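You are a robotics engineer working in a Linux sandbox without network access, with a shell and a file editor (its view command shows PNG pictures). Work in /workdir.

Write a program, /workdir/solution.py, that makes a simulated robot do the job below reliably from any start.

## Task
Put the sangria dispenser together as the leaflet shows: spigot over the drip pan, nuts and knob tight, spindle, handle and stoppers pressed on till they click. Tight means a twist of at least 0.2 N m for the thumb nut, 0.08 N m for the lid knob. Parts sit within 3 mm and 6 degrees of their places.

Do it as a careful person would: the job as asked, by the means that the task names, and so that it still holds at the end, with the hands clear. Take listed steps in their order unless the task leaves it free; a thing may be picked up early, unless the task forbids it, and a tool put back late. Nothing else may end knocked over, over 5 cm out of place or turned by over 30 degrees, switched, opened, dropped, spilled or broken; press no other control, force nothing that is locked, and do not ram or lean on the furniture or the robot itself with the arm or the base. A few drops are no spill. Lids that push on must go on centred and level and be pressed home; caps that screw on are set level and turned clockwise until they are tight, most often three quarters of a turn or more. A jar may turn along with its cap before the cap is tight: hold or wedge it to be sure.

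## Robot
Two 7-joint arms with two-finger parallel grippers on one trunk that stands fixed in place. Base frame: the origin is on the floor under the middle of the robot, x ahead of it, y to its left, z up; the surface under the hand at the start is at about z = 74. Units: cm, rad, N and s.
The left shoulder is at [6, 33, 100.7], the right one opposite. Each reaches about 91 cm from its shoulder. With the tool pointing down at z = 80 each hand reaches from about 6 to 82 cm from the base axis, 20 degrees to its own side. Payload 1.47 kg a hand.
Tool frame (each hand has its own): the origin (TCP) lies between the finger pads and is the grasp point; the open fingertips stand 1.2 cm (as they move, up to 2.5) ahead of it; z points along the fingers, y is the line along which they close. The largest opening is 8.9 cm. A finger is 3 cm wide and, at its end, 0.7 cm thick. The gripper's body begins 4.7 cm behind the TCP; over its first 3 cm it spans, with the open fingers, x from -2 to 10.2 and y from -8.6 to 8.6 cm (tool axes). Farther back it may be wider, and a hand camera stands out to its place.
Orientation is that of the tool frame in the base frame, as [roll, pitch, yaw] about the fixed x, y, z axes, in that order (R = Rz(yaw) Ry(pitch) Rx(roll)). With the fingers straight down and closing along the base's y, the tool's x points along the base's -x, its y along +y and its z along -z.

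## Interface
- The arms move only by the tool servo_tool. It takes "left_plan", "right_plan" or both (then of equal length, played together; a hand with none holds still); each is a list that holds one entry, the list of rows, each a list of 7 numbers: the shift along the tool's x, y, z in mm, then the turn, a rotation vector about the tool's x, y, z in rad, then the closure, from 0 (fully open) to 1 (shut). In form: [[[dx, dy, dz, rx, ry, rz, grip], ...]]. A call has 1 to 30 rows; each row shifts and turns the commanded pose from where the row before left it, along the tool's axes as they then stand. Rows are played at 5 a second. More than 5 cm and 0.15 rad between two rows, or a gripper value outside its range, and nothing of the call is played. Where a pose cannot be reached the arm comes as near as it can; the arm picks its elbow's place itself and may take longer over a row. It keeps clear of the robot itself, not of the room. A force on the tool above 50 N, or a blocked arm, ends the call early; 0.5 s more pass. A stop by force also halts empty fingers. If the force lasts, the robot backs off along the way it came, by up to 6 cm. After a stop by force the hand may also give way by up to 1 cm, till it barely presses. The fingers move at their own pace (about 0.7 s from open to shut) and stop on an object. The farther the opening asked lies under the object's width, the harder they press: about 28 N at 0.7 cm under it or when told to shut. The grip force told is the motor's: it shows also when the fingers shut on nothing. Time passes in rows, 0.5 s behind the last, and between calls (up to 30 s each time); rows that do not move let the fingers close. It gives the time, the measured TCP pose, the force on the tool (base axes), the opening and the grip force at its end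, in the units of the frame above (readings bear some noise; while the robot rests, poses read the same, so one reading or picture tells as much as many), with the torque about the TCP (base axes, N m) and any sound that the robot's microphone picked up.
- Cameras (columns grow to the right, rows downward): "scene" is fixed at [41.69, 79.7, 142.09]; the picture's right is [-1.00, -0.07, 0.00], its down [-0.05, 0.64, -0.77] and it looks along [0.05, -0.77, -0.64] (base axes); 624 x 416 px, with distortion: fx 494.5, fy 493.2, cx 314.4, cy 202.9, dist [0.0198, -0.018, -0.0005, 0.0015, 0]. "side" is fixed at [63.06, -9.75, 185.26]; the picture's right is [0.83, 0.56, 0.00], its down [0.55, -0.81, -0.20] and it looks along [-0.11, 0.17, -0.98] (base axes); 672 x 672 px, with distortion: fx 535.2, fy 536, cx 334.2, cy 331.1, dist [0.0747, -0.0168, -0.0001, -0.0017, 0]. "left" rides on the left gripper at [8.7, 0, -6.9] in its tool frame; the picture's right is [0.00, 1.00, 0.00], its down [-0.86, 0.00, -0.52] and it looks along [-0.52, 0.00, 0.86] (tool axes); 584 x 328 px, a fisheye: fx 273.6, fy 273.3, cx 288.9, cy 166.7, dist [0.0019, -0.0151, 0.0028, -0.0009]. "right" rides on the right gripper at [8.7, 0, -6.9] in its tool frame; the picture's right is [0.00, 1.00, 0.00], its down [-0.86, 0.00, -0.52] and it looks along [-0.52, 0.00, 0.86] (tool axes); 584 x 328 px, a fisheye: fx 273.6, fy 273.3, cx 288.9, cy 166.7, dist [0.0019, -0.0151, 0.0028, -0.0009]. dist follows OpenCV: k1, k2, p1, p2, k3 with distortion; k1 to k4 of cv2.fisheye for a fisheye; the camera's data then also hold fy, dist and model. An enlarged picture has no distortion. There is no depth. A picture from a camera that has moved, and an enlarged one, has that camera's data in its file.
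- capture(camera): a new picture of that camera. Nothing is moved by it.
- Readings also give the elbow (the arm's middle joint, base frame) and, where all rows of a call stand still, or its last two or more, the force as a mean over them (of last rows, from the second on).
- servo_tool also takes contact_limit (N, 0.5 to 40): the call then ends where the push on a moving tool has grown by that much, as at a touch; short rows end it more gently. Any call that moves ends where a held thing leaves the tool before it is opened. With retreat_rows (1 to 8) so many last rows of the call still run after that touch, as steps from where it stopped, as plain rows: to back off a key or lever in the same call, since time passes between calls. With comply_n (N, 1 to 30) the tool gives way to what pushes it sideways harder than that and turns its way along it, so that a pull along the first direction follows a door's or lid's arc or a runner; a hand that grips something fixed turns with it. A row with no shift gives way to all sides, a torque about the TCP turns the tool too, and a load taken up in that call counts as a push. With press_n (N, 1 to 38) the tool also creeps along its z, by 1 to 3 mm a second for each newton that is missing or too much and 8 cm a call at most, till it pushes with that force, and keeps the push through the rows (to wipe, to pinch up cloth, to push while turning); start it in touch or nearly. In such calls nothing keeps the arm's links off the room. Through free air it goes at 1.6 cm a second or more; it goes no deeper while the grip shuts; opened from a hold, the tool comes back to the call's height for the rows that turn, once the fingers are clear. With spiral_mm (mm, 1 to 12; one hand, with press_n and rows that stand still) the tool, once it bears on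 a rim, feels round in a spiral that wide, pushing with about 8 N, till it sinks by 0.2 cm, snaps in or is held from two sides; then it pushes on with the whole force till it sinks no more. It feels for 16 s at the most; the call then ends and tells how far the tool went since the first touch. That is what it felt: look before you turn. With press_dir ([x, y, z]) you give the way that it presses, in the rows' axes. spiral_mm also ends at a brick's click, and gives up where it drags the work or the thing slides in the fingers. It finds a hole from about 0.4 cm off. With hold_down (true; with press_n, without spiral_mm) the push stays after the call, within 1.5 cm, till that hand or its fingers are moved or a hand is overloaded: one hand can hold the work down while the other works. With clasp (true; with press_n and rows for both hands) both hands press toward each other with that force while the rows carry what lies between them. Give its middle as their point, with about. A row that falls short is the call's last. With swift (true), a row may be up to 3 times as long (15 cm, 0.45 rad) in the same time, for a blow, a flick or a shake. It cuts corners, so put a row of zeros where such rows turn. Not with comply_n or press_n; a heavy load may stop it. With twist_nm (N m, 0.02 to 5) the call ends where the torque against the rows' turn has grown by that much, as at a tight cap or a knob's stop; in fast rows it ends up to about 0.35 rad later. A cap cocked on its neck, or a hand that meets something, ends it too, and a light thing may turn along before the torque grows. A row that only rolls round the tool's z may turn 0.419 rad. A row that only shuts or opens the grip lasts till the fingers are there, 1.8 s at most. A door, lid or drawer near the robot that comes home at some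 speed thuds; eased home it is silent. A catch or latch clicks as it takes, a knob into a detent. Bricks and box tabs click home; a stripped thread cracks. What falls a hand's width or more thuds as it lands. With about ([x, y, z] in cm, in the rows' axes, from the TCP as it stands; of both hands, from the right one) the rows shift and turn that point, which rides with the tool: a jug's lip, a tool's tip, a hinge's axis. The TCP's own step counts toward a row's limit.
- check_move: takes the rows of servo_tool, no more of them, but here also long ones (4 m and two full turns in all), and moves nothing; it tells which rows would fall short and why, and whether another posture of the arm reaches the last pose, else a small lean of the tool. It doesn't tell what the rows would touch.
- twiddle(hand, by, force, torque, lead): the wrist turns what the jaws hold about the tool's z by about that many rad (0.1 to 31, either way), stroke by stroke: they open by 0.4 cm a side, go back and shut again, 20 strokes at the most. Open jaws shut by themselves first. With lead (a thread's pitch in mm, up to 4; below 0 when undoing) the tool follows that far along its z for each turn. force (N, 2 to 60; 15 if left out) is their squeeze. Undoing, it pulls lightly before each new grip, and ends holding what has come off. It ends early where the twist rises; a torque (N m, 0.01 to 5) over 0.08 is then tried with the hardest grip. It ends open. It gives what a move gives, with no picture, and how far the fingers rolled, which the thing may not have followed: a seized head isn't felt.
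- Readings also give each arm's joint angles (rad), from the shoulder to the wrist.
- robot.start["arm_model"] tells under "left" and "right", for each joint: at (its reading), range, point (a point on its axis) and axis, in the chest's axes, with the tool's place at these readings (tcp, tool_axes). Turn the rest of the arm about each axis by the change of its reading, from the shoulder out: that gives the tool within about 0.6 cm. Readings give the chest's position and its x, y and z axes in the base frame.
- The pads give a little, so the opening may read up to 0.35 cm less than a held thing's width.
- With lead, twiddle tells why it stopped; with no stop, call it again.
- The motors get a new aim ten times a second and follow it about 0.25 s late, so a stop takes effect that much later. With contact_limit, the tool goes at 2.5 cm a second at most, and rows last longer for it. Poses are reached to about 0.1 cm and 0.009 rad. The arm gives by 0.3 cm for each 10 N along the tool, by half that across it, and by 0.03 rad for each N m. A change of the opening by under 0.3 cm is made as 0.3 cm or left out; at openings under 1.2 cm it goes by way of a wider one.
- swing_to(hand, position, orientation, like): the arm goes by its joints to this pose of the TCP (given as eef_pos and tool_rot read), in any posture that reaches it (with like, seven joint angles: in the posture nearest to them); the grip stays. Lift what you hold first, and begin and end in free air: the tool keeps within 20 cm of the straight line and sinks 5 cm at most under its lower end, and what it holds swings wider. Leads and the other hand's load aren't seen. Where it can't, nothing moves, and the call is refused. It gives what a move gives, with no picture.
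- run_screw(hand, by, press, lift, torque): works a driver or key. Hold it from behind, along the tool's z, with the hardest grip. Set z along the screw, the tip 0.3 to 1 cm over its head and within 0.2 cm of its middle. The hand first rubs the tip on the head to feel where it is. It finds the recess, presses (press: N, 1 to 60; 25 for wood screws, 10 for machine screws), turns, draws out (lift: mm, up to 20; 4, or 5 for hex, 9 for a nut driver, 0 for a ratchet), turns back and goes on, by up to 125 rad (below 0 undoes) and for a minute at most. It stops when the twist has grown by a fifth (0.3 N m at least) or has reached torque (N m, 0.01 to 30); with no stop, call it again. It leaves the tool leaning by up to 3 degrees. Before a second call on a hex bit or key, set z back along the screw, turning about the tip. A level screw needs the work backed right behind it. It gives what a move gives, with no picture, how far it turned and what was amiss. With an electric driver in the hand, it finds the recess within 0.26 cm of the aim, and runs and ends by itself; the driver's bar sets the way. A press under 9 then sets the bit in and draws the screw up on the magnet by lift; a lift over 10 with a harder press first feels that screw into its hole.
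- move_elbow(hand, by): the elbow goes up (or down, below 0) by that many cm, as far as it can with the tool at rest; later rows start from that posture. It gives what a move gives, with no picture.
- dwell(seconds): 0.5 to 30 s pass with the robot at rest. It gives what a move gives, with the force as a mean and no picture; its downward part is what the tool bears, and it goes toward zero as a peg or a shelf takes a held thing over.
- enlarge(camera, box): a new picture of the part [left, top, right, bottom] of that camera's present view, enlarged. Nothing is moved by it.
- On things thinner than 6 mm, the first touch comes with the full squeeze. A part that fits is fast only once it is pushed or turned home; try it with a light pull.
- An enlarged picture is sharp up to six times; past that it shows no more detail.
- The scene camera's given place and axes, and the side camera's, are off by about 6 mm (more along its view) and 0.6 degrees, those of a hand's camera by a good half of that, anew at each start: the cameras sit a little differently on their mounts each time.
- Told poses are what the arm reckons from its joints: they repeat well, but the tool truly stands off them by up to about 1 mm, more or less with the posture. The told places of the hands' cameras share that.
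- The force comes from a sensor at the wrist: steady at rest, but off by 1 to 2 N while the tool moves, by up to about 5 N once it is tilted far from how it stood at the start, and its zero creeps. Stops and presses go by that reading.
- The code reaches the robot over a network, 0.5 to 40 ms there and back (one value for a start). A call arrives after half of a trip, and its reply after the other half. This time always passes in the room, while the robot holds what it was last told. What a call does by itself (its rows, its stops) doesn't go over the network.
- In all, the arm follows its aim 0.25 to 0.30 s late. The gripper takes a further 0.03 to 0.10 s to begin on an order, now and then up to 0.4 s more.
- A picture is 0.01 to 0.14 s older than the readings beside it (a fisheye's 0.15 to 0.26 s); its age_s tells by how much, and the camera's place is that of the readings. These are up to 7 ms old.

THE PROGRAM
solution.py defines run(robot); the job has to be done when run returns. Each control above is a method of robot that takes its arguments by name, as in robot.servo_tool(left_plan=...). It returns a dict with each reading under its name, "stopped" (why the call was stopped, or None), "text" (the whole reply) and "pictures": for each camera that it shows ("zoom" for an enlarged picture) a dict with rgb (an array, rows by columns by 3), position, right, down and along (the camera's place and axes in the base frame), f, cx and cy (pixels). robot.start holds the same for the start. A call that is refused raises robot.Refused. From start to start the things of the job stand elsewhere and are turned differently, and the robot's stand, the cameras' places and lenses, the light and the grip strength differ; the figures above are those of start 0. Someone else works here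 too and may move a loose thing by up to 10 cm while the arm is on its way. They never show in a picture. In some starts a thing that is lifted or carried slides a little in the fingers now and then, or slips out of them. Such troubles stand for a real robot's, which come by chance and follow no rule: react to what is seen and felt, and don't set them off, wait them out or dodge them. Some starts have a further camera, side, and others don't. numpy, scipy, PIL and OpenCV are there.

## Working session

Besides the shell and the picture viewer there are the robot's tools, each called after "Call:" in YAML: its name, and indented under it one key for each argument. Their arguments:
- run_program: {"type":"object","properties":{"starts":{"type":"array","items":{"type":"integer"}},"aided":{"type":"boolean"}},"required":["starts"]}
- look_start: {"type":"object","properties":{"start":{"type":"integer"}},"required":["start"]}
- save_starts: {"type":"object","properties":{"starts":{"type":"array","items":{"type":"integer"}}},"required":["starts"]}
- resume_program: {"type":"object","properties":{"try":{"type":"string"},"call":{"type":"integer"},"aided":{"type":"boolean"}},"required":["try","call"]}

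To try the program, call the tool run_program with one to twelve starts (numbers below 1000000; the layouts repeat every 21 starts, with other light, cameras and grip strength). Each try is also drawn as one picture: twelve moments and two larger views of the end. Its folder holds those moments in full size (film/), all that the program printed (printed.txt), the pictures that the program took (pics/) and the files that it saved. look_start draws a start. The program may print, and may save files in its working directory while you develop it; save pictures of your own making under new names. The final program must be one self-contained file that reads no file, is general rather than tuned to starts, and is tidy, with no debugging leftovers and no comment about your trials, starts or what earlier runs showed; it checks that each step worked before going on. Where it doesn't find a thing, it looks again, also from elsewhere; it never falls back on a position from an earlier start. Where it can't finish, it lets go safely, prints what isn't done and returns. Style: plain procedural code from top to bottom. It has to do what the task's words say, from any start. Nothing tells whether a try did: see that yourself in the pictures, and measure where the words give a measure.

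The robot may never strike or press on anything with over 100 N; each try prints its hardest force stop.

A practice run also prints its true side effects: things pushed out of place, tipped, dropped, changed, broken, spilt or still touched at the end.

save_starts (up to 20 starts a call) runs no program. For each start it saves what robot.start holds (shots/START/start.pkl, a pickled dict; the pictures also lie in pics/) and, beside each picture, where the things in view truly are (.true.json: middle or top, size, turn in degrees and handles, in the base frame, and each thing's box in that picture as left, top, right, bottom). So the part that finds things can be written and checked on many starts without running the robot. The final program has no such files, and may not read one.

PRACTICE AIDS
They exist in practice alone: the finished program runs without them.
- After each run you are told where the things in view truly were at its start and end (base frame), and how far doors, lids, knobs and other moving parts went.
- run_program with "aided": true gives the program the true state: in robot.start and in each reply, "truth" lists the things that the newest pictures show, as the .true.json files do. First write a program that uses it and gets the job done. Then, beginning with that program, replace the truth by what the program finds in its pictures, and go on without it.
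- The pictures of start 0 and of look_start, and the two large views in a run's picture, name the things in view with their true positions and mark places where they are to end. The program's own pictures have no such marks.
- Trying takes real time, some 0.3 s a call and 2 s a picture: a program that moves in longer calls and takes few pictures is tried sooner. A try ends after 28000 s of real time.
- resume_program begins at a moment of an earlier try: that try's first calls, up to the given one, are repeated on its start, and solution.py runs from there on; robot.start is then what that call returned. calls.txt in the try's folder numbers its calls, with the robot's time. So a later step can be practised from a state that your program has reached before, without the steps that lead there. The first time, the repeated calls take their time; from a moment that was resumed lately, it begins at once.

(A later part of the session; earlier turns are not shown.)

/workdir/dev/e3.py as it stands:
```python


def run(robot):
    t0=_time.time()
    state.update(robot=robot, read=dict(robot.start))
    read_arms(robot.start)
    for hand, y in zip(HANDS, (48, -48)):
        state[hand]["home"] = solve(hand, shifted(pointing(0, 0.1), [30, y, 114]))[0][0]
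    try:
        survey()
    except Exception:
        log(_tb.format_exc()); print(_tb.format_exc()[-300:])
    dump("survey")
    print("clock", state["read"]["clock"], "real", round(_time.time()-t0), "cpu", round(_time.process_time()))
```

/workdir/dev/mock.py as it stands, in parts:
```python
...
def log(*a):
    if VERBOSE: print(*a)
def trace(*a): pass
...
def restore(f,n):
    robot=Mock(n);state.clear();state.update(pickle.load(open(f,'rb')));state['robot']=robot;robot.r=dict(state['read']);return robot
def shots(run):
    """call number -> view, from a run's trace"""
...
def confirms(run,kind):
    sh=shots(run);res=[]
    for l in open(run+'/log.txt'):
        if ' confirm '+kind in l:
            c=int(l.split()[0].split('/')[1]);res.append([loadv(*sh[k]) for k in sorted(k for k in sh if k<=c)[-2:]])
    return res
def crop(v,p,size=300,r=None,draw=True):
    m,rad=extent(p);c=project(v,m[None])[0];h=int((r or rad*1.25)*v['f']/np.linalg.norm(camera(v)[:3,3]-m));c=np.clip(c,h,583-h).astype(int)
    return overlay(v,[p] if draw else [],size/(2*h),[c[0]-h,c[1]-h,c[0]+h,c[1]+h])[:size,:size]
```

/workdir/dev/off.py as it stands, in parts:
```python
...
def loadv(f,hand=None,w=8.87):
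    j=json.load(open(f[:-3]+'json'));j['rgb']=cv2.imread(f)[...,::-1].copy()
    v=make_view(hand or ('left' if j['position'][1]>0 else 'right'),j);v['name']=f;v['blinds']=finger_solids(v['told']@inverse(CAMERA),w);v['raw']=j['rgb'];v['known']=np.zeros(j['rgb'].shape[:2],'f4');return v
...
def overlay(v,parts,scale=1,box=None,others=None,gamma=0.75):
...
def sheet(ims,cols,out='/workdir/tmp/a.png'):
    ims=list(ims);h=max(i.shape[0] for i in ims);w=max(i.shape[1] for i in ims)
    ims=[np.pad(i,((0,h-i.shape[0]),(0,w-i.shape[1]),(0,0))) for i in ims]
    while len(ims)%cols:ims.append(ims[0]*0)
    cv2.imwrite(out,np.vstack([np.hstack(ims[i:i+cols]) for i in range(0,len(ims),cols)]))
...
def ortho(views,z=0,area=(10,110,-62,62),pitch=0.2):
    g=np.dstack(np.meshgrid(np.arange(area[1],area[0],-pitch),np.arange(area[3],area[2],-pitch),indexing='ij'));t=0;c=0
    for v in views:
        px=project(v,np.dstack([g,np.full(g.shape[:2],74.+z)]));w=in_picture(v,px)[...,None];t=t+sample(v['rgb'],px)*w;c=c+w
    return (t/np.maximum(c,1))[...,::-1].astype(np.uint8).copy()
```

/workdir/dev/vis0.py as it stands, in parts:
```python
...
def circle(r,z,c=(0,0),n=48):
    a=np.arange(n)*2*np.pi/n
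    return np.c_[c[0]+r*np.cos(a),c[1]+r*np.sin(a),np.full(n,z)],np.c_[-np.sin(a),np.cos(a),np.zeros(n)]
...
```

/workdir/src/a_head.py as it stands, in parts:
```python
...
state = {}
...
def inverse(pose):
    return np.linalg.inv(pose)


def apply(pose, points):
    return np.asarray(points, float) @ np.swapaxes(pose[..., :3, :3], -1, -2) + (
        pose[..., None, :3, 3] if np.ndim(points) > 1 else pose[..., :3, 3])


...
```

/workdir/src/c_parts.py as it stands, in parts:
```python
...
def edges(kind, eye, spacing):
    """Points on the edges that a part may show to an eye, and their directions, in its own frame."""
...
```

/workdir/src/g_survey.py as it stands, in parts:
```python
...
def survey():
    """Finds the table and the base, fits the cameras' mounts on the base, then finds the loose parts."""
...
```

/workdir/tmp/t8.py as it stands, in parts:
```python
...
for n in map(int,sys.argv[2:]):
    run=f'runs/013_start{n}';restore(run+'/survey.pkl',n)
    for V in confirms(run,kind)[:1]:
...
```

Call:
run_program:
  starts: [2,4,5,10,11,12,13,14,15,16,17,18]

```text
start 2: the program ran to its end; ended at 150 s after 72 calls; force stops 0; side effects: none; picture: runs/015_start2/film.png
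truly, at the start (base frame, cm): dispenser base middle [62.8, -4.2, 81.1], turned -90.0 degrees; wooden leg middle [55.3, 34.3, 78.7], turned -43.0 degrees; wooden leg middle [72.4, 32.4, 78.7], turned 68.0 degrees; wooden leg middle [42.5, 27.5, 78.7], turned 90.0 degrees; wooden leg middle [55.6, 28.3, 78.7], turned 99.0 degrees; wooden shelf middle [53.5, 15.6, 74.7], turned -89.0 degrees; drip pan middle [45.7, -16.6, 74.8], turned 88.0 degrees; drip grate middle [80.2, 0.7, 74.8], turned 77.0 degrees; dispenser jar middle [75.6, 20.2, 82.0], turned -71.0 degrees; ice tube middle [55.4, -18.7, 80.1], turned 160.0 degrees; fruit basket middle [54.4, -34.7, 80.1], turned 67.0 degrees; wooden lid middle [89.8, -27.4, 75.5], turned 12.0 degrees; thumb nut middle [45.0, -25.4, 74.7], turned -104.0 degrees; thumb nut middle [65.2, -22.4, 74.7], turned -144.0 degrees; thumb nut middle [75.8, -19.6, 74.7], turned -162.0 degrees; thumb nut middle [44.0, -35.0, 74.7], turned 112.0 degrees
truly, at the end (base frame, cm): dispenser base middle [62.8, -4.2, 81.1], turned -90.0 degrees; wooden leg middle [55.3, 34.3, 78.7], turned -43.0 degrees; wooden leg middle [72.4, 32.4, 78.7], turned 68.0 degrees; wooden leg middle [42.5, 27.5, 78.7], turned 90.0 degrees; wooden leg middle [55.6, 28.3, 78.7], turned 99.0 degrees; wooden shelf middle [53.5, 15.6, 74.7], turned -89.0 degrees; drip pan middle [45.7, -16.6, 74.8], turned 88.0 degrees; drip grate middle [80.2, 0.7, 74.8], turned 77.0 degrees; dispenser jar middle [75.6, 20.2, 82.0], turned -71.0 degrees; ice tube middle [55.4, -18.7, 80.1], turned 160.0 degrees; fruit basket middle [54.4, -34.7, 80.1], turned 67.0 degrees; wooden lid middle [89.8, -27.4, 75.5], turned 12.0 degrees; thumb nut middle [45.0, -25.4, 74.7], turned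 -104.0 degrees; thumb nut middle [65.2, -22.4, 74.7], turned -144.0 degrees; thumb nut middle [75.8, -19.6, 74.7], turned -162.0 degrees; thumb nut middle [44.0, -35.0, 74.7], turned 112.0 degrees
clock 149.6 real 361 cpu 64

start 4: the program ran to its end; ended at 138 s after 64 calls; force stops 0; side effects: none; picture: runs/015_start4/film.png
truly, at the start (base frame, cm): dispenser base middle [53.0, -5.2, 81.1], turned -89.0 degrees; wooden leg middle [49.4, 31.9, 78.7], turned 166.0 degrees; wooden leg middle [41.0, 31.0, 78.7], turned -96.0 degrees; wooden leg middle [35.8, 33.8, 78.7], turned 162.0 degrees; wooden leg middle [61.7, 31.3, 78.7], turned 30.0 degrees; wooden shelf middle [46.5, 14.9, 74.7], turned -92.0 degrees; drip pan middle [62.3, -24.6, 74.8], turned -21.0 degrees; drip grate middle [35.2, -5.2, 74.8], turned -80.0 degrees; dispenser jar middle [68.6, 15.3, 82.0], turned -6.0 degrees; ice tube middle [78.1, -35.6, 80.1], turned 9.0 degrees; fruit basket middle [42.5, -37.9, 80.1], turned -38.0 degrees; wooden lid middle [77.8, -22.7, 75.5], turned -72.0 degrees; thumb nut middle [37.0, -24.5, 74.7], turned -71.0 degrees; thumb nut middle [50.4, -23.9, 74.7], turned -91.0 degrees; thumb nut middle [42.7, -22.5, 74.7], turned 22.0 degrees; thumb nut middle [38.9, -30.5, 74.7], turned -147.0 degrees
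truly, at the end (base frame, cm): dispenser base middle [53.0, -5.2, 81.1], turned -89.0 degrees; wooden leg middle [49.4, 31.9, 78.7], turned 166.0 degrees; wooden leg middle [41.0, 31.0, 78.7], turned -96.0 degrees; wooden leg middle [35.8, 33.8, 78.7], turned 162.0 degrees; wooden leg middle [61.7, 31.3, 78.7], turned 30.0 degrees; wooden shelf middle [46.5, 14.9, 74.7], turned -92.0 degrees; drip pan middle [62.3, -24.6, 74.8], turned -21.0 degrees; drip grate middle [35.2, -5.2, 74.8], turned -80.0 degrees; dispenser jar middle [68.6, 15.3, 82.0], turned -6.0 degrees; ice tube middle [78.1, -35.6, 80.1], turned 9.0 degrees; fruit basket middle [42.5, -37.9, 80.1], turned -38.0 degrees; wooden lid middle [77.8, -22.7, 75.5], turned -72.0 degrees; thumb nut middle [37.0, -24.5, 74.7], turned -71.0 degrees; thumb nut middle [50.4, -23.9, 74.7], turned -91.0 degrees; thumb nut middle [42.7, -22.5, 74.7], turned 22.0 degrees; thumb nut middle [38.9, -30.5, 74.7], turned -147.0 degrees
clock 138.1 real 380 cpu 66

start 5: the program ran to its end; ended at 129 s after 62 calls; force stops 0; side effects: none; picture: runs/015_start5/film.png
truly, at the start (base frame, cm): dispenser base middle [51.9, -12.8, 81.1], turned -85.0 degrees; wooden leg middle [33.9, -8.5, 78.7], turned -73.0 degrees; wooden leg middle [55.8, 24.5, 78.7], turned 81.0 degrees; wooden leg middle [61.6, 20.8, 78.7], turned 166.0 degrees; wooden leg middle [33.7, 25.0, 78.7], turned 105.0 degrees; wooden shelf middle [46.0, 12.2, 74.7], turned 176.0 degrees; drip pan middle [35.7, -35.6, 74.8], turned -166.0 degrees; drip grate middle [47.4, -30.8, 74.8], turned -88.0 degrees; dispenser jar middle [66.9, 5.7, 82.0], turned -91.0 degrees; ice tube middle [57.6, -44.7, 80.1], turned 162.0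 degrees; fruit basket middle [57.7, -29.9, 80.1], turned -76.0 degrees; wooden lid middle [83.1, -32.1, 75.5], turned -94.0 degrees; thumb nut middle [72.5, -36.6, 74.7], turned 91.0 degrees; thumb nut middle [41.4, -46.6, 74.7], turned 84.0 degrees; thumb nut middle [38.1, -26.5, 74.7], turned -52.0 degrees; thumb nut middle [46.9, -44.4, 74.7], turned -84.0 degrees
truly, at the end (base frame, cm): dispenser base middle [51.9, -12.8, 81.1], turned -85.0 degrees; wooden leg middle [33.9, -8.5, 78.7], turned -73.0 degrees; wooden leg middle [55.8, 24.5, 78.7], turned 81.0 degrees; wooden leg middle [61.6, 20.8, 78.7], turned 166.0 degrees; wooden leg middle [33.7, 25.0, 78.7], turned 105.0 degrees; wooden shelf middle [46.0, 12.2, 74.7], turned 176.0 degrees; drip pan middle [35.7, -35.6, 74.8], turned -166.0 degrees; drip grate middle [47.4, -30.8, 74.8], turned -88.0 degrees; dispenser jar middle [66.9, 5.7, 82.0], turned -91.0 degrees; ice tube middle [57.6, -44.7, 80.1], turned 162.0 degrees; fruit basket middle [57.7, -29.9, 80.1], turned -76.0 degrees; wooden lid middle [83.1, -32.1, 75.5], turned -94.0 degrees; thumb nut middle [72.5, -36.6, 74.7], turned 91.0 degrees; thumb nut middle [41.4, -46.6, 74.7], turned 84.0 degrees; thumb nut middle [38.1, -26.5, 74.7], turned -52.0 degrees; thumb nut middle [46.9, -44.4, 74.7], turned -84.0 degrees
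clock 129.2 real 323 cpu 63

start 10: the program ran to its end; ended at 121 s after 60 calls; force stops 0; side effects: none; picture: runs/015_start10/film.png
truly, at the start (base frame, cm): dispenser base middle [35.3, -6.2, 81.1], turned -79.0 degrees; wooden leg middle [55.7, 26.2, 78.7], turned -163.0 degrees; wooden leg middle [57.6, 31.7, 78.7], turned 21.0 degrees; wooden leg middle [62.4, 30.4, 78.7], turned 171.0 degrees; wooden leg middle [65.2, 25.2, 78.7], turned 78.0 degrees; wooden shelf middle [32.6, 16.7, 74.7], turned -91.0 degrees; drip pan middle [25.0, -24.4, 74.8], turned -133.0 degrees; drip grate middle [45.7, -28.8, 74.8], turned -139.0 degrees; dispenser jar middle [56.5, 13.3, 82.0], turned -82.0 degrees; ice tube middle [37.5, -39.2, 80.1], turned 171.0 degrees; fruit basket middle [54.5, -38.7, 80.1], turned -90.0 degrees; wooden lid middle [63.8, -19.1, 75.5], turned 69.0 degrees; thumb nut middle [34.8, -28.3, 74.7], turned 68.0 degrees; thumb nut middle [24.3, -38.1, 74.7], turned -123.0 degrees; thumb nut middle [34.2, -21.7, 74.7], turned -43.0 degrees; thumb nut middle [27.8, -33.1, 74.7], turned -86.0 degrees
truly, at the end (base frame, cm): dispenser base middle [35.3, -6.2, 81.1], turned -79.0 degrees; wooden leg middle [55.7, 26.2, 78.7], turned -163.0 degrees; wooden leg middle [57.6, 31.7, 78.7], turned 21.0 degrees; wooden leg middle [62.4, 30.4, 78.7], turned 171.0 degrees; wooden leg middle [65.2, 25.2, 78.7], turned 78.0 degrees; wooden shelf middle [32.6, 16.7, 74.7], turned -91.0 degrees; drip pan middle [25.0, -24.4, 74.8], turned -133.0 degrees; drip grate middle [45.7, -28.8, 74.8], turned -139.0 degrees; dispenser jar middle [56.5, 13.3, 82.0], turned -82.0 degrees; ice tube middle [37.5, -39.2, 80.1], turned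 171.0 degrees; fruit basket middle [54.5, -38.7, 80.1], turned -90.0 degrees; wooden lid middle [63.8, -19.1, 75.5], turned 69.0 degrees; thumb nut middle [34.8, -28.3, 74.7], turned 68.0 degrees; thumb nut middle [24.3, -38.1, 74.7], turned -123.0 degrees; thumb nut middle [34.2, -21.7, 74.7], turned -43.0 degrees; thumb nut middle [27.8, -33.1, 74.7], turned -86.0 degrees
clock 121.0 real 354 cpu 57

start 11: the program ran to its end; ended at 134 s after 64 calls; force stops 0; side effects: none; picture: runs/015_start11/film.png
truly, at the start (base frame, cm): dispenser base middle [52.1, -12.8, 81.1], turned -85.0 degrees; wooden leg middle [51.4, 22.9, 78.7], turned 141.0 degrees; wooden leg middle [67.1, 18.9, 78.7], turned 27.0 degrees; wooden leg middle [34.6, -8.5, 78.7], turned 1.0 degrees; wooden leg middle [63.2, 24.0, 78.7], turned 142.0 degrees; wooden shelf middle [43.5, 6.8, 74.7], turned -90.0 degrees; drip pan middle [37.8, -32.0, 74.8], turned -81.0 degrees; drip grate middle [48.8, -26.8, 74.8], turned -3.0 degrees; dispenser jar middle [63.4, 5.6, 82.0], turned -99.0 degrees; ice tube middle [73.5, -25.3, 80.1], turned -83.0 degrees; fruit basket middle [59.1, -52.5, 80.1], turned 54.0 degrees; wooden lid middle [82.5, -37.2, 75.5], turned 73.0 degrees; thumb nut middle [54.5, -38.4, 74.7], turned 165.0 degrees; thumb nut middle [47.7, -40.6, 74.7], turned -88.0 degrees; thumb nut middle [35.7, -16.9, 74.7], turned 129.0 degrees; thumb nut middle [34.5, -41.2, 74.7], turned -146.0 degrees
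truly, at the end (base frame, cm): dispenser base middle [52.1, -12.8, 81.1], turned -85.0 degrees; wooden leg middle [51.4, 22.9, 78.7], turned 141.0 degrees; wooden leg middle [67.1, 18.9, 78.7], turned 27.0 degrees; wooden leg middle [34.6, -8.5, 78.7], turned 1.0 degrees; wooden leg middle [63.2, 24.0, 78.7], turned 142.0 degrees; wooden shelf middle [43.5, 6.8, 74.7], turned -90.0 degrees; drip pan middle [37.8, -32.0, 74.8], turned -81.0 degrees; drip grate middle [48.8, -26.8, 74.8], turned -3.0 degrees; dispenser jar middle [63.4, 5.6, 82.0], turned -99.0 degrees; ice tube middle [73.5, -25.3, 80.1], turned -83.0 degrees; fruit basket middle [59.1, -52.5, 80.1], turned 54.0 degrees; wooden lid middle [82.5, -37.2, 75.5], turned 73.0 degrees; thumb nut middle [54.5, -38.4, 74.7], turned 165.0 degrees; thumb nut middle [47.7, -40.6, 74.7], turned -88.0 degrees; thumb nut middle [35.7, -16.9, 74.7], turned 129.0 degrees; thumb nut middle [34.5, -41.2, 74.7], turned -146.0 degrees
clock 134.3 real 350 cpu 65

start 12: the program ran to its end; ended at 120 s after 57 calls; force stops 0; side effects: none; picture: runs/015_start12/film.png
truly, at the start (base frame, cm): dispenser base middle [52.4, 6.3, 81.1], turned -91.0 degrees; wooden leg middle [33.5, 12.6, 78.7], turned 24.0 degrees; wooden leg middle [51.5, 39.6, 78.7], turned -72.0 degrees; wooden leg middle [38.2, 39.4, 78.7], turned 96.0 degrees; wooden leg middle [44.9, 40.7, 78.7], turned 77.0 degrees; wooden shelf middle [43.5, 26.8, 74.7], turned -90.0 degrees; drip pan middle [36.7, -11.8, 74.8], turned -96.0 degrees; drip grate middle [48.4, -14.9, 74.8], turned -60.0 degrees; dispenser jar middle [64.3, 23.3, 82.0], turned -87.0 degrees; ice tube middle [69.5, -0.6, 80.1], turned 95.0 degrees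; fruit basket middle [70.5, -11.4, 80.1], turned -72.0 degrees; wooden lid middle [85.6, -5.3, 75.5], turned 0.0 degrees; thumb nut middle [32.3, -21.0, 74.7], turned -14.0 degrees; thumb nut middle [35.2, 5.1, 74.7], turned -124.0 degrees; thumb nut middle [39.9, -23.0, 74.7], turned -95.0 degrees; thumb nut middle [59.0, -16.8, 74.7], turned -5.0 degrees
truly, at the end (base frame, cm): dispenser base middle [52.4, 6.3, 81.1], turned -91.0 degrees; wooden leg middle [33.5, 12.6, 78.7], turned 24.0 degrees; wooden leg middle [51.5, 39.6, 78.7], turned -72.0 degrees; wooden leg middle [38.2, 39.4, 78.7], turned 96.0 degrees; wooden leg middle [44.9, 40.7, 78.7], turned 77.0 degrees; wooden shelf middle [43.5, 26.8, 74.7], turned -90.0 degrees; drip pan middle [36.7, -11.8, 74.8], turned -96.0 degrees; drip grate middle [48.4, -14.9, 74.8], turned -60.0 degrees; dispenser jar middle [64.3, 23.3, 82.0], turned -87.0 degrees; ice tube middle [69.5, -0.6, 80.1], turned 95.0 degrees; fruit basket middle [70.5, -11.4, 80.1], turned -72.0 degrees; wooden lid middle [85.6, -5.3, 75.5], turned 0.0 degrees; thumb nut middle [32.3, -21.0, 74.7], turned -14.0 degrees; thumb nut middle [35.2, 5.1, 74.7], turned -124.0 degrees; thumb nut middle [39.9, -23.0, 74.7], turned -95.0 degrees; thumb nut middle [59.0, -16.8, 74.7], turned -5.0 degrees
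clock 119.6 real 330 cpu 58

start 13: the program ran to its end; ended at 186 s after 107 calls; force stops 0; side effects: none; picture: runs/015_start13/film.png
truly, at the start (base frame, cm): dispenser base middle [64.3, -3.3, 81.1], turned -96.0 degrees; wooden leg middle [57.0, 32.6, 78.7], turned 93.0 degrees; wooden leg middle [43.2, 10.5, 78.7], turned 155.0 degrees; wooden leg middle [43.0, 31.1, 78.7], turned -104.0 degrees; wooden leg middle [76.2, 34.7, 78.7], turned 46.0 degrees; wooden shelf middle [55.3, 20.9, 74.7], turned -91.0 degrees; drip pan middle [45.1, -9.4, 74.8], turned 89.0 degrees; drip grate middle [58.9, -20.2, 74.8], turned -99.0 degrees; dispenser jar middle [75.7, 19.9, 82.0], turned 149.0 degrees; ice tube middle [67.4, -23.4, 80.1], turned -164.0 degrees; fruit basket middle [87.0, -19.9, 80.1], turned 113.0 degrees; wooden lid middle [86.1, -34.9, 75.5], turned -5.0 degrees; thumb nut middle [49.8, -32.5, 74.7], turned -103.0 degrees; thumb nut middle [56.6, -37.2, 74.7], turned -34.0 degrees; thumb nut middle [78.9, -18.4, 74.7], turned 10.0 degrees; thumb nut middle [65.9, -39.2, 74.7], turned 5.0 degrees
truly, at the end (base frame, cm): dispenser base middle [64.3, -3.3, 81.1], turned -96.0 degrees; wooden leg middle [57.0, 32.6, 78.7], turned 93.0 degrees; wooden leg middle [43.2, 10.5, 78.7], turned 155.0 degrees; wooden leg middle [43.0, 31.1, 78.7], turned -104.0 degrees; wooden leg middle [76.2, 34.7, 78.7], turned 46.0 degrees; wooden shelf middle [55.3, 20.9, 74.7], turned -91.0 degrees; drip pan middle [45.1, -9.4, 74.8], turned 89.0 degrees; drip grate middle [58.9, -20.2, 74.8], turned -99.0 degrees; dispenser jar middle [75.7, 19.9, 82.0], turned 149.0 degrees; ice tube middle [67.4, -23.4, 80.1], turned -164.0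 degrees; fruit basket middle [87.0, -19.9, 80.1], turned 113.0 degrees; wooden lid middle [86.1, -34.9, 75.5], turned -5.0 degrees; thumb nut middle [49.8, -32.5, 74.7], turned -103.0 degrees; thumb nut middle [56.6, -37.2, 74.7], turned -34.0 degrees; thumb nut middle [78.9, -18.4, 74.7], turned 10.0 degrees; thumb nut middle [65.9, -39.2, 74.7], turned 5.0 degrees
clock 186.2 real 429 cpu 76

start 14: the program ran to its end; ended at 169 s after 101 calls; force stops 0; side effects: none; picture: runs/015_start14/film.png
truly, at the start (base frame, cm): dispenser base middle [55.7, -7.6, 81.1], turned -92.0 degrees; wooden leg middle [63.5, 19.8, 78.7], turned -113.0 degrees; wooden leg middle [62.1, 28.2, 78.7], turned -163.0 degrees; wooden leg middle [47.6, 29.2, 78.7], turned 93.0 degrees; wooden leg middle [73.2, 20.0, 78.7], turned 22.0 degrees; wooden shelf middle [49.3, 14.0, 74.7], turned -94.0 degrees; drip pan middle [41.4, -26.0, 74.8], turned 177.0 degrees; drip grate middle [53.4, -30.9, 74.8], turned 95.0 degrees; dispenser jar middle [70.1, 10.3, 82.0], turned -90.0 degrees; ice tube middle [73.8, -33.2, 80.1], turned 92.0 degrees; fruit basket middle [62.5, -46.1, 80.1], turned 148.0 degrees; wooden lid middle [87.2, -25.8, 75.5], turned 157.0 degrees; thumb nut middle [46.4, -42.2, 74.7], turned -3.0 degrees; thumb nut middle [62.5, -22.4, 74.7], turned -167.0 degrees; thumb nut middle [68.1, -21.8, 74.7], turned 29.0 degrees; thumb nut middle [73.6, -21.6, 74.7], turned -112.0 degrees
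truly, at the end (base frame, cm): dispenser base middle [55.7, -7.6, 81.1], turned -92.0 degrees; wooden leg middle [63.5, 19.8, 78.7], turned -113.0 degrees; wooden leg middle [62.1, 28.2, 78.7], turned -163.0 degrees; wooden leg middle [47.6, 29.2, 78.7], turned 93.0 degrees; wooden leg middle [73.2, 20.0, 78.7], turned 22.0 degrees; wooden shelf middle [49.3, 14.0, 74.7], turned -94.0 degrees; drip pan middle [41.4, -26.0, 74.8], turned 177.0 degrees; drip grate middle [53.4, -30.9, 74.8], turned 95.0 degrees; dispenser jar middle [70.1, 10.3, 82.0], turned -90.0 degrees; ice tube middle [73.8, -33.2, 80.1], turned 92.0 degrees; fruit basket middle [62.5, -46.1, 80.1], turned 148.0 degrees; wooden lid middle [87.2, -25.8, 75.5], turned 157.0 degrees; thumb nut middle [46.4, -42.2, 74.7], turned -3.0 degrees; thumb nut middle [62.5, -22.4, 74.7], turned -167.0 degrees; thumb nut middle [68.1, -21.8, 74.7], turned 29.0 degrees; thumb nut middle [73.6, -21.6, 74.7], turned -112.0 degrees
 File "solution.py", line 1277, in run
    survey()
    ~~~~~~^^
  File "solution.py", line 970, in survey
    locate(part, views)
    ~~~~~~^^^^^^^^^^^^^
  File "solution.py", line 1012, in locate
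    raise Trouble(f"the {kind} is not to be found")
<run_path>.Trouble: the handle is not to be found

clock 169.5 real 376 cpu 56

start 15: the program ran to its end; ended at 134 s after 63 calls; force stops 0; side effects: none; picture: runs/015_start15/film.png
truly, at the start (base frame, cm): dispenser base middle [54.8, -16.9, 81.1], turned -84.0 degrees; wooden leg middle [48.4, 24.7, 78.7], turned -154.0 degrees; wooden leg middle [57.2, 21.0, 78.7], turned -63.0 degrees; wooden leg middle [63.8, 18.8, 78.7], turned 38.0 degrees; wooden leg middle [41.5, 21.8, 78.7], turned -49.0 degrees; wooden shelf middle [46.0, 4.3, 74.7], turned -85.0 degrees; drip pan middle [35.8, -37.5, 74.8], turned 138.0 degrees; drip grate middle [47.9, -34.9, 74.8], turned -9.0 degrees; dispenser jar middle [66.5, 4.1, 82.0], turned -87.0 degrees; ice tube middle [72.7, -14.2, 80.1], turned 151.0 degrees; fruit basket middle [68.4, -47.2, 80.1], turned -83.0 degrees; wooden lid middle [78.8, -29.2, 75.5], turned -157.0 degrees; thumb nut middle [62.5, -44.4, 74.7], turned 32.0 degrees; thumb nut middle [38.6, -49.8, 74.7], turned -160.0 degrees; thumb nut middle [34.2, -27.2, 74.7], turned 169.0 degrees; thumb nut middle [60.9, -35.6, 74.7], turned 64.0 degrees
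truly, at the end (base frame, cm): dispenser base middle [54.8, -16.9, 81.1], turned -84.0 degrees; wooden leg middle [48.4, 24.7, 78.7], turned -154.0 degrees; wooden leg middle [57.2, 21.0, 78.7], turned -63.0 degrees; wooden leg middle [63.8, 18.8, 78.7], turned 38.0 degrees; wooden leg middle [41.5, 21.8, 78.7], turned -49.0 degrees; wooden shelf middle [46.0, 4.3, 74.7], turned -85.0 degrees; drip pan middle [35.8, -37.5, 74.8], turned 138.0 degrees; drip grate middle [47.9, -34.9, 74.8], turned -9.0 degrees; dispenser jar middle [66.5, 4.1, 82.0], turned -87.0 degrees; ice tube middle [72.7, -14.2, 80.1], turned 151.0 degrees; fruit basket middle [68.4, -47.2, 80.1], turned -83.0 degrees; wooden lid middle [78.8, -29.2, 75.5], turned -157.0 degrees; thumb nut middle [62.5, -44.4, 74.7], turned 32.0 degrees; thumb nut middle [38.6, -49.8, 74.7], turned -160.0 degrees; thumb nut middle [34.2, -27.2, 74.7], turned 169.0 degrees; thumb nut middle [60.9, -35.6, 74.7], turned 64.0 degrees
clock 133.5 real 351 cpu 66

start 16: the program ran to its end; ended at 79 s after 45 calls; force stops 0; side effects: none; picture: runs/015_start16/film.png
truly, at the start (base frame, cm): dispenser base middle [59.8, -4.5, 81.1], turned -82.0 degrees; wooden leg middle [41.4, 1.2, 78.7], turned 94.0 degrees; wooden leg middle [41.2, 32.1, 78.7], turned 72.0 degrees; wooden leg middle [61.3, 31.6, 78.7], turned 117.0 degrees; wooden leg middle [72.7, 27.2, 78.7], turned -163.0 degrees; wooden shelf middle [49.3, 16.7, 74.7], turned -94.0 degrees; drip pan middle [44.7, -24.7, 74.8], turned -178.0 degrees; drip grate middle [55.3, -23.9, 74.8], turned -79.0 degrees; dispenser jar middle [71.6, 15.9, 82.0], turned -93.0 degrees; ice tube middle [89.4, -29.2, 80.1], turned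 -124.0 degrees; fruit basket middle [78.1, -28.6, 80.1], turned 16.0 degrees; wooden lid middle [88.1, -16.5, 75.5], turned 94.0 degrees; thumb nut middle [37.9, -33.7, 74.7], turned 87.0 degrees; thumb nut middle [64.1, -26.3, 74.7], turned 93.0 degrees; thumb nut middle [70.3, -23.1, 74.7], turned -178.0 degrees; thumb nut middle [47.6, -40.1, 74.7], turned -42.0 degrees
truly, at the end (base frame, cm): dispenser base middle [59.8, -4.5, 81.1], turned -82.0 degrees; wooden leg middle [41.4, 1.2, 78.7], turned 94.0 degrees; wooden leg middle [41.2, 32.1, 78.7], turned 72.0 degrees; wooden leg middle [61.3, 31.6, 78.7], turned 117.0 degrees; wooden leg middle [72.7, 27.2, 78.7], turned -163.0 degrees; wooden shelf middle [49.3, 16.7, 74.7], turned -94.0 degrees; drip pan middle [44.7, -24.7, 74.8], turned -178.0 degrees; drip grate middle [55.3, -23.9, 74.8], turned -79.0 degrees; dispenser jar middle [71.6, 15.9, 82.0], turned -93.0 degrees; ice tube middle [89.4, -29.2, 80.1], turned -124.0 degrees; fruit basket middle [78.1, -28.6, 80.1], turned 16.0 degrees; wooden lid middle [88.1, -16.5, 75.5], turned 94.0 degrees; thumb nut middle [37.9, -33.7, 74.7], turned 87.0 degrees; thumb nut middle [64.1, -26.3, 74.7], turned 93.0 degrees; thumb nut middle [70.3, -23.1, 74.7], turned -178.0 degrees; thumb nut middle [47.6, -40.1, 74.7], turned -42.0 degrees
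Traceback (most recent call last):
  File "solution.py", line 1277, in run
    survey()
    ~~~~~~^^
  File "solution.py", line 953, in survey
    raise Trouble(f"the {hand} camera's views of the base do not agree")
<run_path>.Trouble: the right camera's views of the base do not agree

clock 78.9 real 148 cpu 18

start 17: the program ran to its end; ended at 140 s after 81 calls; force stops 0; side effects: none; picture: runs/015_start17/film.png
truly, at the start (base frame, cm): dispenser base middle [54.1, 1.2, 81.1], turned 91.0 degrees; wooden leg middle [36.9, 12.0, 78.7], turned -155.0 degrees; wooden leg middle [69.7, 37.3, 78.7], turned 126.0 degrees; wooden leg middle [70.9, 30.7, 78.7], turned -79.0 degrees; wooden leg middle [70.2, 5.6, 78.7], turned -5.0 degrees; wooden shelf middle [48.2, 26.5, 74.7], turned -100.0 degrees; drip pan middle [42.7, -14.4, 74.8], turned -89.0 degrees; drip grate middle [81.4, -38.2, 74.8], turned -119.0 degrees; dispenser jar middle [71.5, 21.0, 82.0], turned -89.0 degrees; ice tube middle [73.8, -28.5, 80.1], turned 68.0 degrees; fruit basket middle [64.3, -34.6, 80.1], turned -125.0 degrees; wooden lid middle [76.5, -16.1, 75.5], turned -93.0 degrees; thumb nut middle [57.1, -15.3, 74.7], turned 139.0 degrees; thumb nut middle [47.2, -31.1, 74.7], turned -59.0 degrees; thumb nut middle [51.5, -12.7, 74.7], turned -78.0 degrees; thumb nut middle [46.7, -36.8, 74.7], turned -131.0 degrees
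truly, at the end (base frame, cm): dispenser base middle [54.1, 1.2, 81.1], turned 91.0 degrees; wooden leg middle [36.9, 12.0, 78.7], turned -155.0 degrees; wooden leg middle [69.7, 37.3, 78.7], turned 126.0 degrees; wooden leg middle [70.9, 30.7, 78.7], turned -79.0 degrees; wooden leg middle [70.2, 5.6, 78.7], turned -5.0 degrees; wooden shelf middle [48.2, 26.5, 74.7], turned -100.0 degrees; drip pan middle [42.7, -14.4, 74.8], turned -89.0 degrees; drip grate middle [81.4, -38.2, 74.8], turned -119.0 degrees; dispenser jar middle [71.5, 21.0, 82.0], turned -89.0 degrees; ice tube middle [73.8, -28.5, 80.1], turned 68.0 degrees; fruit basket middle [64.3, -34.6, 80.1], turned -125.0 degrees; wooden lid middle [76.5, -16.1, 75.5], turned -93.0 degrees; thumb nut middle [57.1, -15.3, 74.7], turned 139.0 degrees; thumb nut middle [47.2, -31.1, 74.7], turned -59.0 degrees; thumb nut middle [51.5, -12.7, 74.7], turned -78.0 degrees; thumb nut middle [46.7, -36.8, 74.7], turned -131.0 degrees
:
  File "solution.py", line 1277, in run
    survey()
    ~~~~~~^^
  File "solution.py", line 970, in survey
    locate(part, views)
    ~~~~~~^^^^^^^^^^^^^
  File "solution.py", line 1012, in locate
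    raise Trouble(f"the {kind} is not to be found")
<run_path>.Trouble: the lid is not to be found

clock 139.6 real 374 cpu 53

start 18: the program ran to its end; ended at 155 s after 89 calls; force stops 0; side effects: none; picture: runs/015_start18/film.png
truly, at the start (base frame, cm): dispenser base middle [59.9, -3.9, 81.1], turned -93.0 degrees; wooden leg middle [51.0, 35.3, 78.7], turned -134.0 degrees; wooden leg middle [37.6, 34.4, 78.7], turned -172.0 degrees; wooden leg middle [65.0, 33.6, 78.7], turned 27.0 degrees; wooden leg middle [77.4, 7.6, 78.7], turned 70.0 degrees; wooden shelf middle [48.3, 20.9, 74.7], turned -103.0 degrees; drip pan middle [41.5, -22.5, 74.8], turned -71.0 degrees; drip grate middle [53.8, -17.6, 74.8], turned 178.0 degrees; dispenser jar middle [70.1, 18.6, 82.0], turned -99.0 degrees; ice tube middle [76.1, -24.7, 80.1], turned -159.0 degrees; fruit basket middle [72.7, -33.5, 80.1], turned -158.0 degrees; wooden lid middle [87.5, -19.3, 75.5], turned 96.0 degrees; thumb nut middle [58.9, -30.8, 74.7], turned 128.0 degrees; thumb nut middle [51.9, -33.2, 74.7], turned -6.0 degrees; thumb nut middle [40.1, -11.8, 74.7], turned 0.0 degrees; thumb nut middle [54.3, -39.9, 74.7], turned 49.0 degrees
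truly, at the end (base frame, cm): dispenser base middle [59.9, -3.9, 81.1], turned -93.0 degrees; wooden leg middle [51.0, 35.3, 78.7], turned -134.0 degrees; wooden leg middle [37.6, 34.4, 78.7], turned -172.0 degrees; wooden leg middle [65.0, 33.6, 78.7], turned 27.0 degrees; wooden leg middle [77.4, 7.6, 78.7], turned 70.0 degrees; wooden shelf middle [48.3, 20.9, 74.7], turned -103.0 degrees; drip pan middle [41.5, -22.5, 74.8], turned -71.0 degrees; drip grate middle [53.8, -17.6, 74.8], turned 178.0 degrees; dispenser jar middle [70.1, 18.6, 82.0], turned -99.0 degrees; ice tube middle [76.1, -24.7, 80.1], turned -159.0 degrees; fruit basket middle [72.7, -33.5, 80.1], turned -158.0 degrees; wooden lid middle [87.5, -19.3, 75.5], turned 96.0 degrees; thumb nut middle [58.9, -30.8, 74.7], turned 128.0 degrees; thumb nut middle [51.9, -33.2, 74.7], turned -6.0 degrees; thumb nut middle [40.1, -11.8, 74.7], turned 0.0 degrees; thumb nut middle [54.3, -39.9, 74.7], turned 49.0 degrees

  File "solution.py", line 1277, in run
    survey()
    ~~~~~~^^
  File "solution.py", line 970, in survey
    locate(part, views)
    ~~~~~~^^^^^^^^^^^^^
  File "solution.py", line 1012, in locate
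    raise Trouble(f"the {kind} is not to be found")
<run_path>.Trouble: the knob is not to be found

clock 155.4 real 399 cpu 61
```

```bash
cd /workdir
for n in 13 14 17 18; do echo == $n; grep -v '^ ' runs/015_start$n/log.txt | sed 's/np.float64//g' | cut -c1-170 | tail -n +3 | grep -E "confirm|handle|lid|knob|spindle|jar|refus"; done; cat runs/015_start16/log.txt | head -2; grep -h refused runs/015*/log.txt
```

```text
== 13
74/46 found lid [([86.4, -34.9], (0.69), 0.71)]
74/46 found knob [([83.3, -5.0], (0.48), 0.56), ([55.8, -29.4], (0.27), 0.42)]
74/46 found handle [([55.6, -28.4], (0.18), 0.73), ([55.4, -27.4], (0.2), 0.52), ([56.4, -32.9], (0.17), 0.59)]
74/46 found jar [([74.4, 17.5], (0.33), 0.55), ([74.1, 15.3], (0.18), 0.25)]
74/46 found spindle [([57.5, 36.5], (0.19), 0.41), ([42.0, 36.5], (0.21), 0.36), ([51.5, -6.7], (0.18), 0.27)]
109/52 confirm blue stopper [ 68.722 -32.26 ] 2 [([68.7, -32.2], [0.0, -0.0], (0.63), 0.52)]
117/58 confirm handle [ 55.641 -28.387] 2 [([55.7, -28.4], [0.2, -1.0], (0.22), 0.57), ([55.4, -27.4], [0.3, -1.0], (0.16), 0.35), ([56.3, -31.9], [-0.1, 1.0], (0.15), 0.
133/65 confirm jar [74.434 17.493] 2 [([74.3, 17.4], [-0.0, -0.0], (0.4), 0.49)]
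145/71 confirm spindle [57.528 36.506] 2 [([58.5, 36.4], [-0.1, 1.0], (0.13), 0.17), ([60.0, 36.4], [0.0, 1.0], (0.12), 0.18), ([58.8, 34.9], [-1.0, 0.2], (0.17), 0.13)]
151/77 confirm spindle [42.005 36.512] 2 [([41.7, 38.0], [-1.0, 0.0], (0.14), 0.32), ([43.9, 34.1], [0.7, -0.7], (0.13), 0.19), ([46.0, 36.4], [0.1, 1.0], (0.12), 0.17)]
160/84 confirm spindle [51.493 -6.686] 2 []
186/107 confirm spindle [ 49.502 -37.344] 2 [([47.1, -38.7], [0.9, 0.4], (0.22), 0.54), ([47.1, -38.6], [0.9, 0.3], (0.18), 0.46), ([50.3, -37.6], [-0.0, -0.0], (0.2), 0.
== 14
68/44 found lid [([87.1, -25.8], (0.7), 0.75)]
68/44 found knob [([77.0, 26.7], (0.52), 0.7)]
68/44 found handle [([36.4, -17.3], (0.18), 0.55), ([37.1, -18.0], (0.17), 0.51), ([35.3, -15.2], (0.12), 0.54)]
68/44 found jar [([73.0, 10.2], (0.31), 0.58)]
68/44 found spindle [([75.2, -8.2], (0.21), 0.59), ([63.1, 31.4], (0.21), 0.47), ([47.3, 31.4], (0.18), 0.47)]
106/50 confirm red stopper [ 76.798 -43.336] 2 [([76.8, -43.2], [0.0, -0.0], (0.76), 0.48)]
115/56 confirm handle [ 36.378 -17.284] 2 [([36.8, -18.7], [-0.6, 0.8], (0.19), 0.27), ([36.5, -16.6], [-0.7, -0.7], (0.11), 0.27), ([37.7, -16.4], [-1.0, -0.3], (0.12), 
170/101 confirm handle [35.295 12.366] 2 [([35.6, 14.6], [-1.0, -0.0], (0.06), 0.23)]
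<run_path>.Trouble: the handle is not to be found
== 17
72/44 found lid []
72/44 found knob [([77.4, 32.0], (0.31), 0.77), ([33.9, 16.7], (0.17), 0.46)]
72/44 found handle [([21.5, 3.5], (0.23), 0.5), ([21.4, 27.7], (0.23), 0.49), ([21.3, 0.2], (0.24), 0.47)]
72/44 found jar [([76.6, 20.2], (0.15), 0.38), ([73.3, 15.9], (0.13), 0.37)]
72/44 found spindle [([70.7, 41.3], (0.19), 0.44), ([67.1, 19.2], (0.18), 0.46), ([63.5, 21.6], (0.19), 0.37)]
<run_path>.Trouble: the lid is not to be found
== 18
68/44 found lid [([87.4, -19.3], (0.66), 0.73)]
68/44 found knob [([76.7, 31.2], (0.25), 0.69), ([68.5, -24.2], (0.34), 0.45)]
68/44 found handle [([67.4, -26.5], (0.23), 0.68), ([69.6, -23.4], (0.24), 0.53), ([66.3, -25.2], (0.15), 0.43)]
68/44 found jar [([72.9, 18.1], (0.3), 0.6), ([70.5, 13.0], (0.16), 0.28)]
68/44 found spindle [([59.2, -38.9], (0.22), 0.5), ([90.3, 36.3], (0.18), 0.43), ([73.4, -42.3], (0.19), 0.37)]
110/51 confirm knob [76.748 31.159] 2 [([76.8, 31.1], [-0.0, 0.0], (0.6), 0.35)]
<run_path>.Trouble: the knob is not to be found
52/30 calib left [26.468 19.435 74.007] 1.566 [ 0.002 -0.043  0.15  -0.001 -0.    -0.   ]
79/45 Traceback (most recent call last):
```

```bash
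cd /workdir && cat >> dev/mock.py <<'EOF'
def runof(n): return f'runs/013_start{n}' if n in (0,1,3,6,7,8,9) else f'runs/015_start{n}'
def survey_views(n,count=16):
    sh=shots(runof(n));return [loadv(*sh[k]) for k in sorted(sh)[:count]]
EOF
cat > tmp/t10.py <<'EOF'
exec(open('dev/mock.py').read())
ims=[]
for n in map(int,sys.argv[1:]):
    restore(runof(n)+'/survey.pkl',n);V=survey_views(n,8)
    A=(14,108,-58,58);im=ortho(V,0,A,0.19)
    for p in state['table']+state['parts'][:2]:
        X,_=edges(p['kind'],apply(inverse(p['pose']),p['pose'][:3,3]+[0,.01,1000]),1);X=apply(p['pose'],X)
        for x in X: cv2.circle(im,(int((A[3]-x[1])/0.19),int((A[1]-x[0])/0.19)),0,(0,255,0))
    ims.append(im)
sheet(ims,2)
EOF
python tmp/t10.py 14 16 17 18
```

```text
(no output)
```

View /workdir/tmp/a.png

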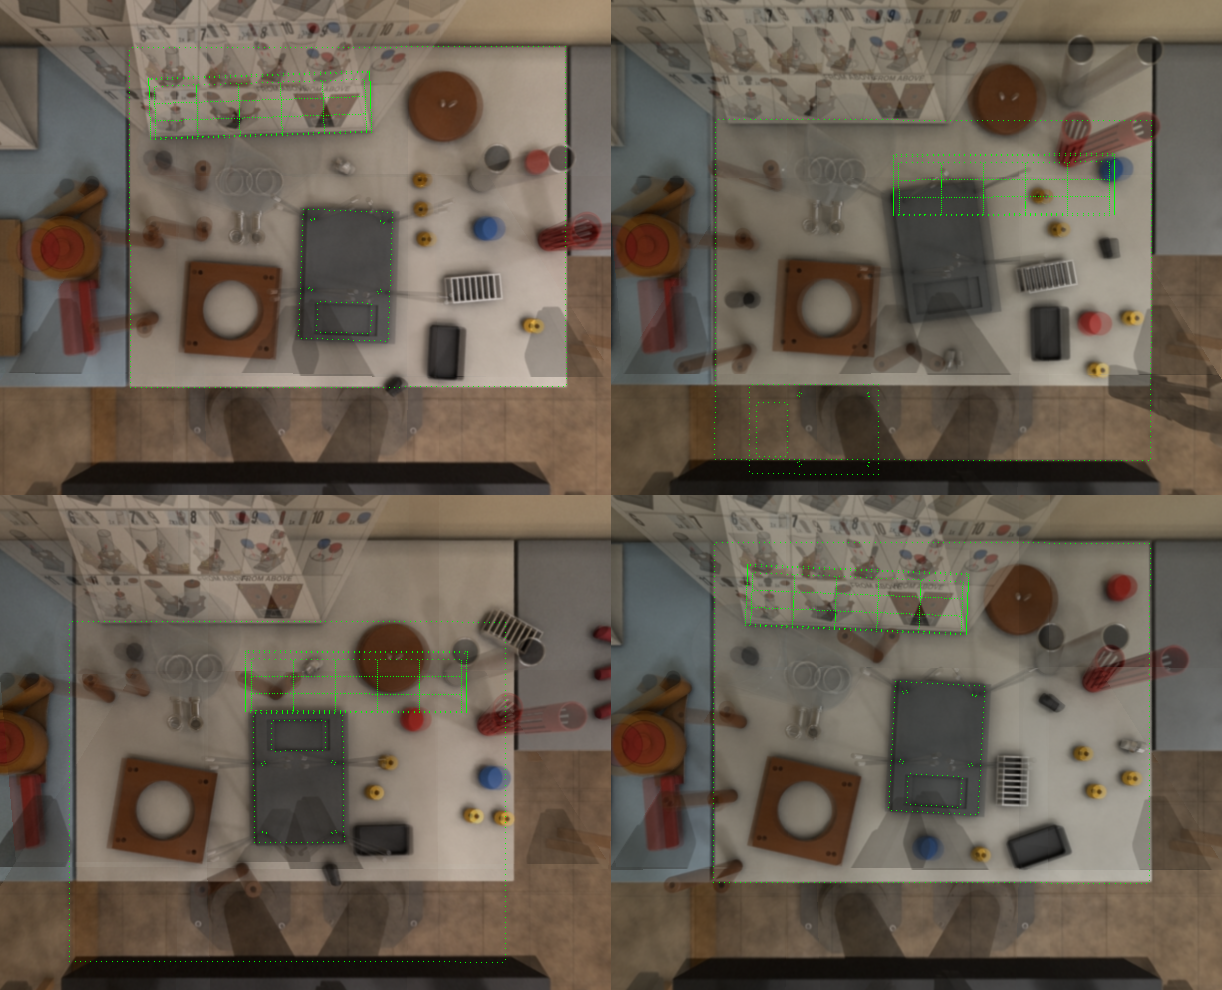

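```bash
cd /workdir && cat > tmp/t11.py <<'EOF'
exec(open('dev/mock.py').read())
ims=[]
for n,k in ((14,'handle'),(18,'knob'),(13,'spindle')):
    restore(runof(n)+'/survey.pkl',n)
    V=confirms(runof(n),k)[0 if n!=13 else -1]
    ims+=[overlay(v,[],0.7) for v in V]
sheet(ims,3)
EOF
python tmp/t11.py
```

```text
(no output)
```

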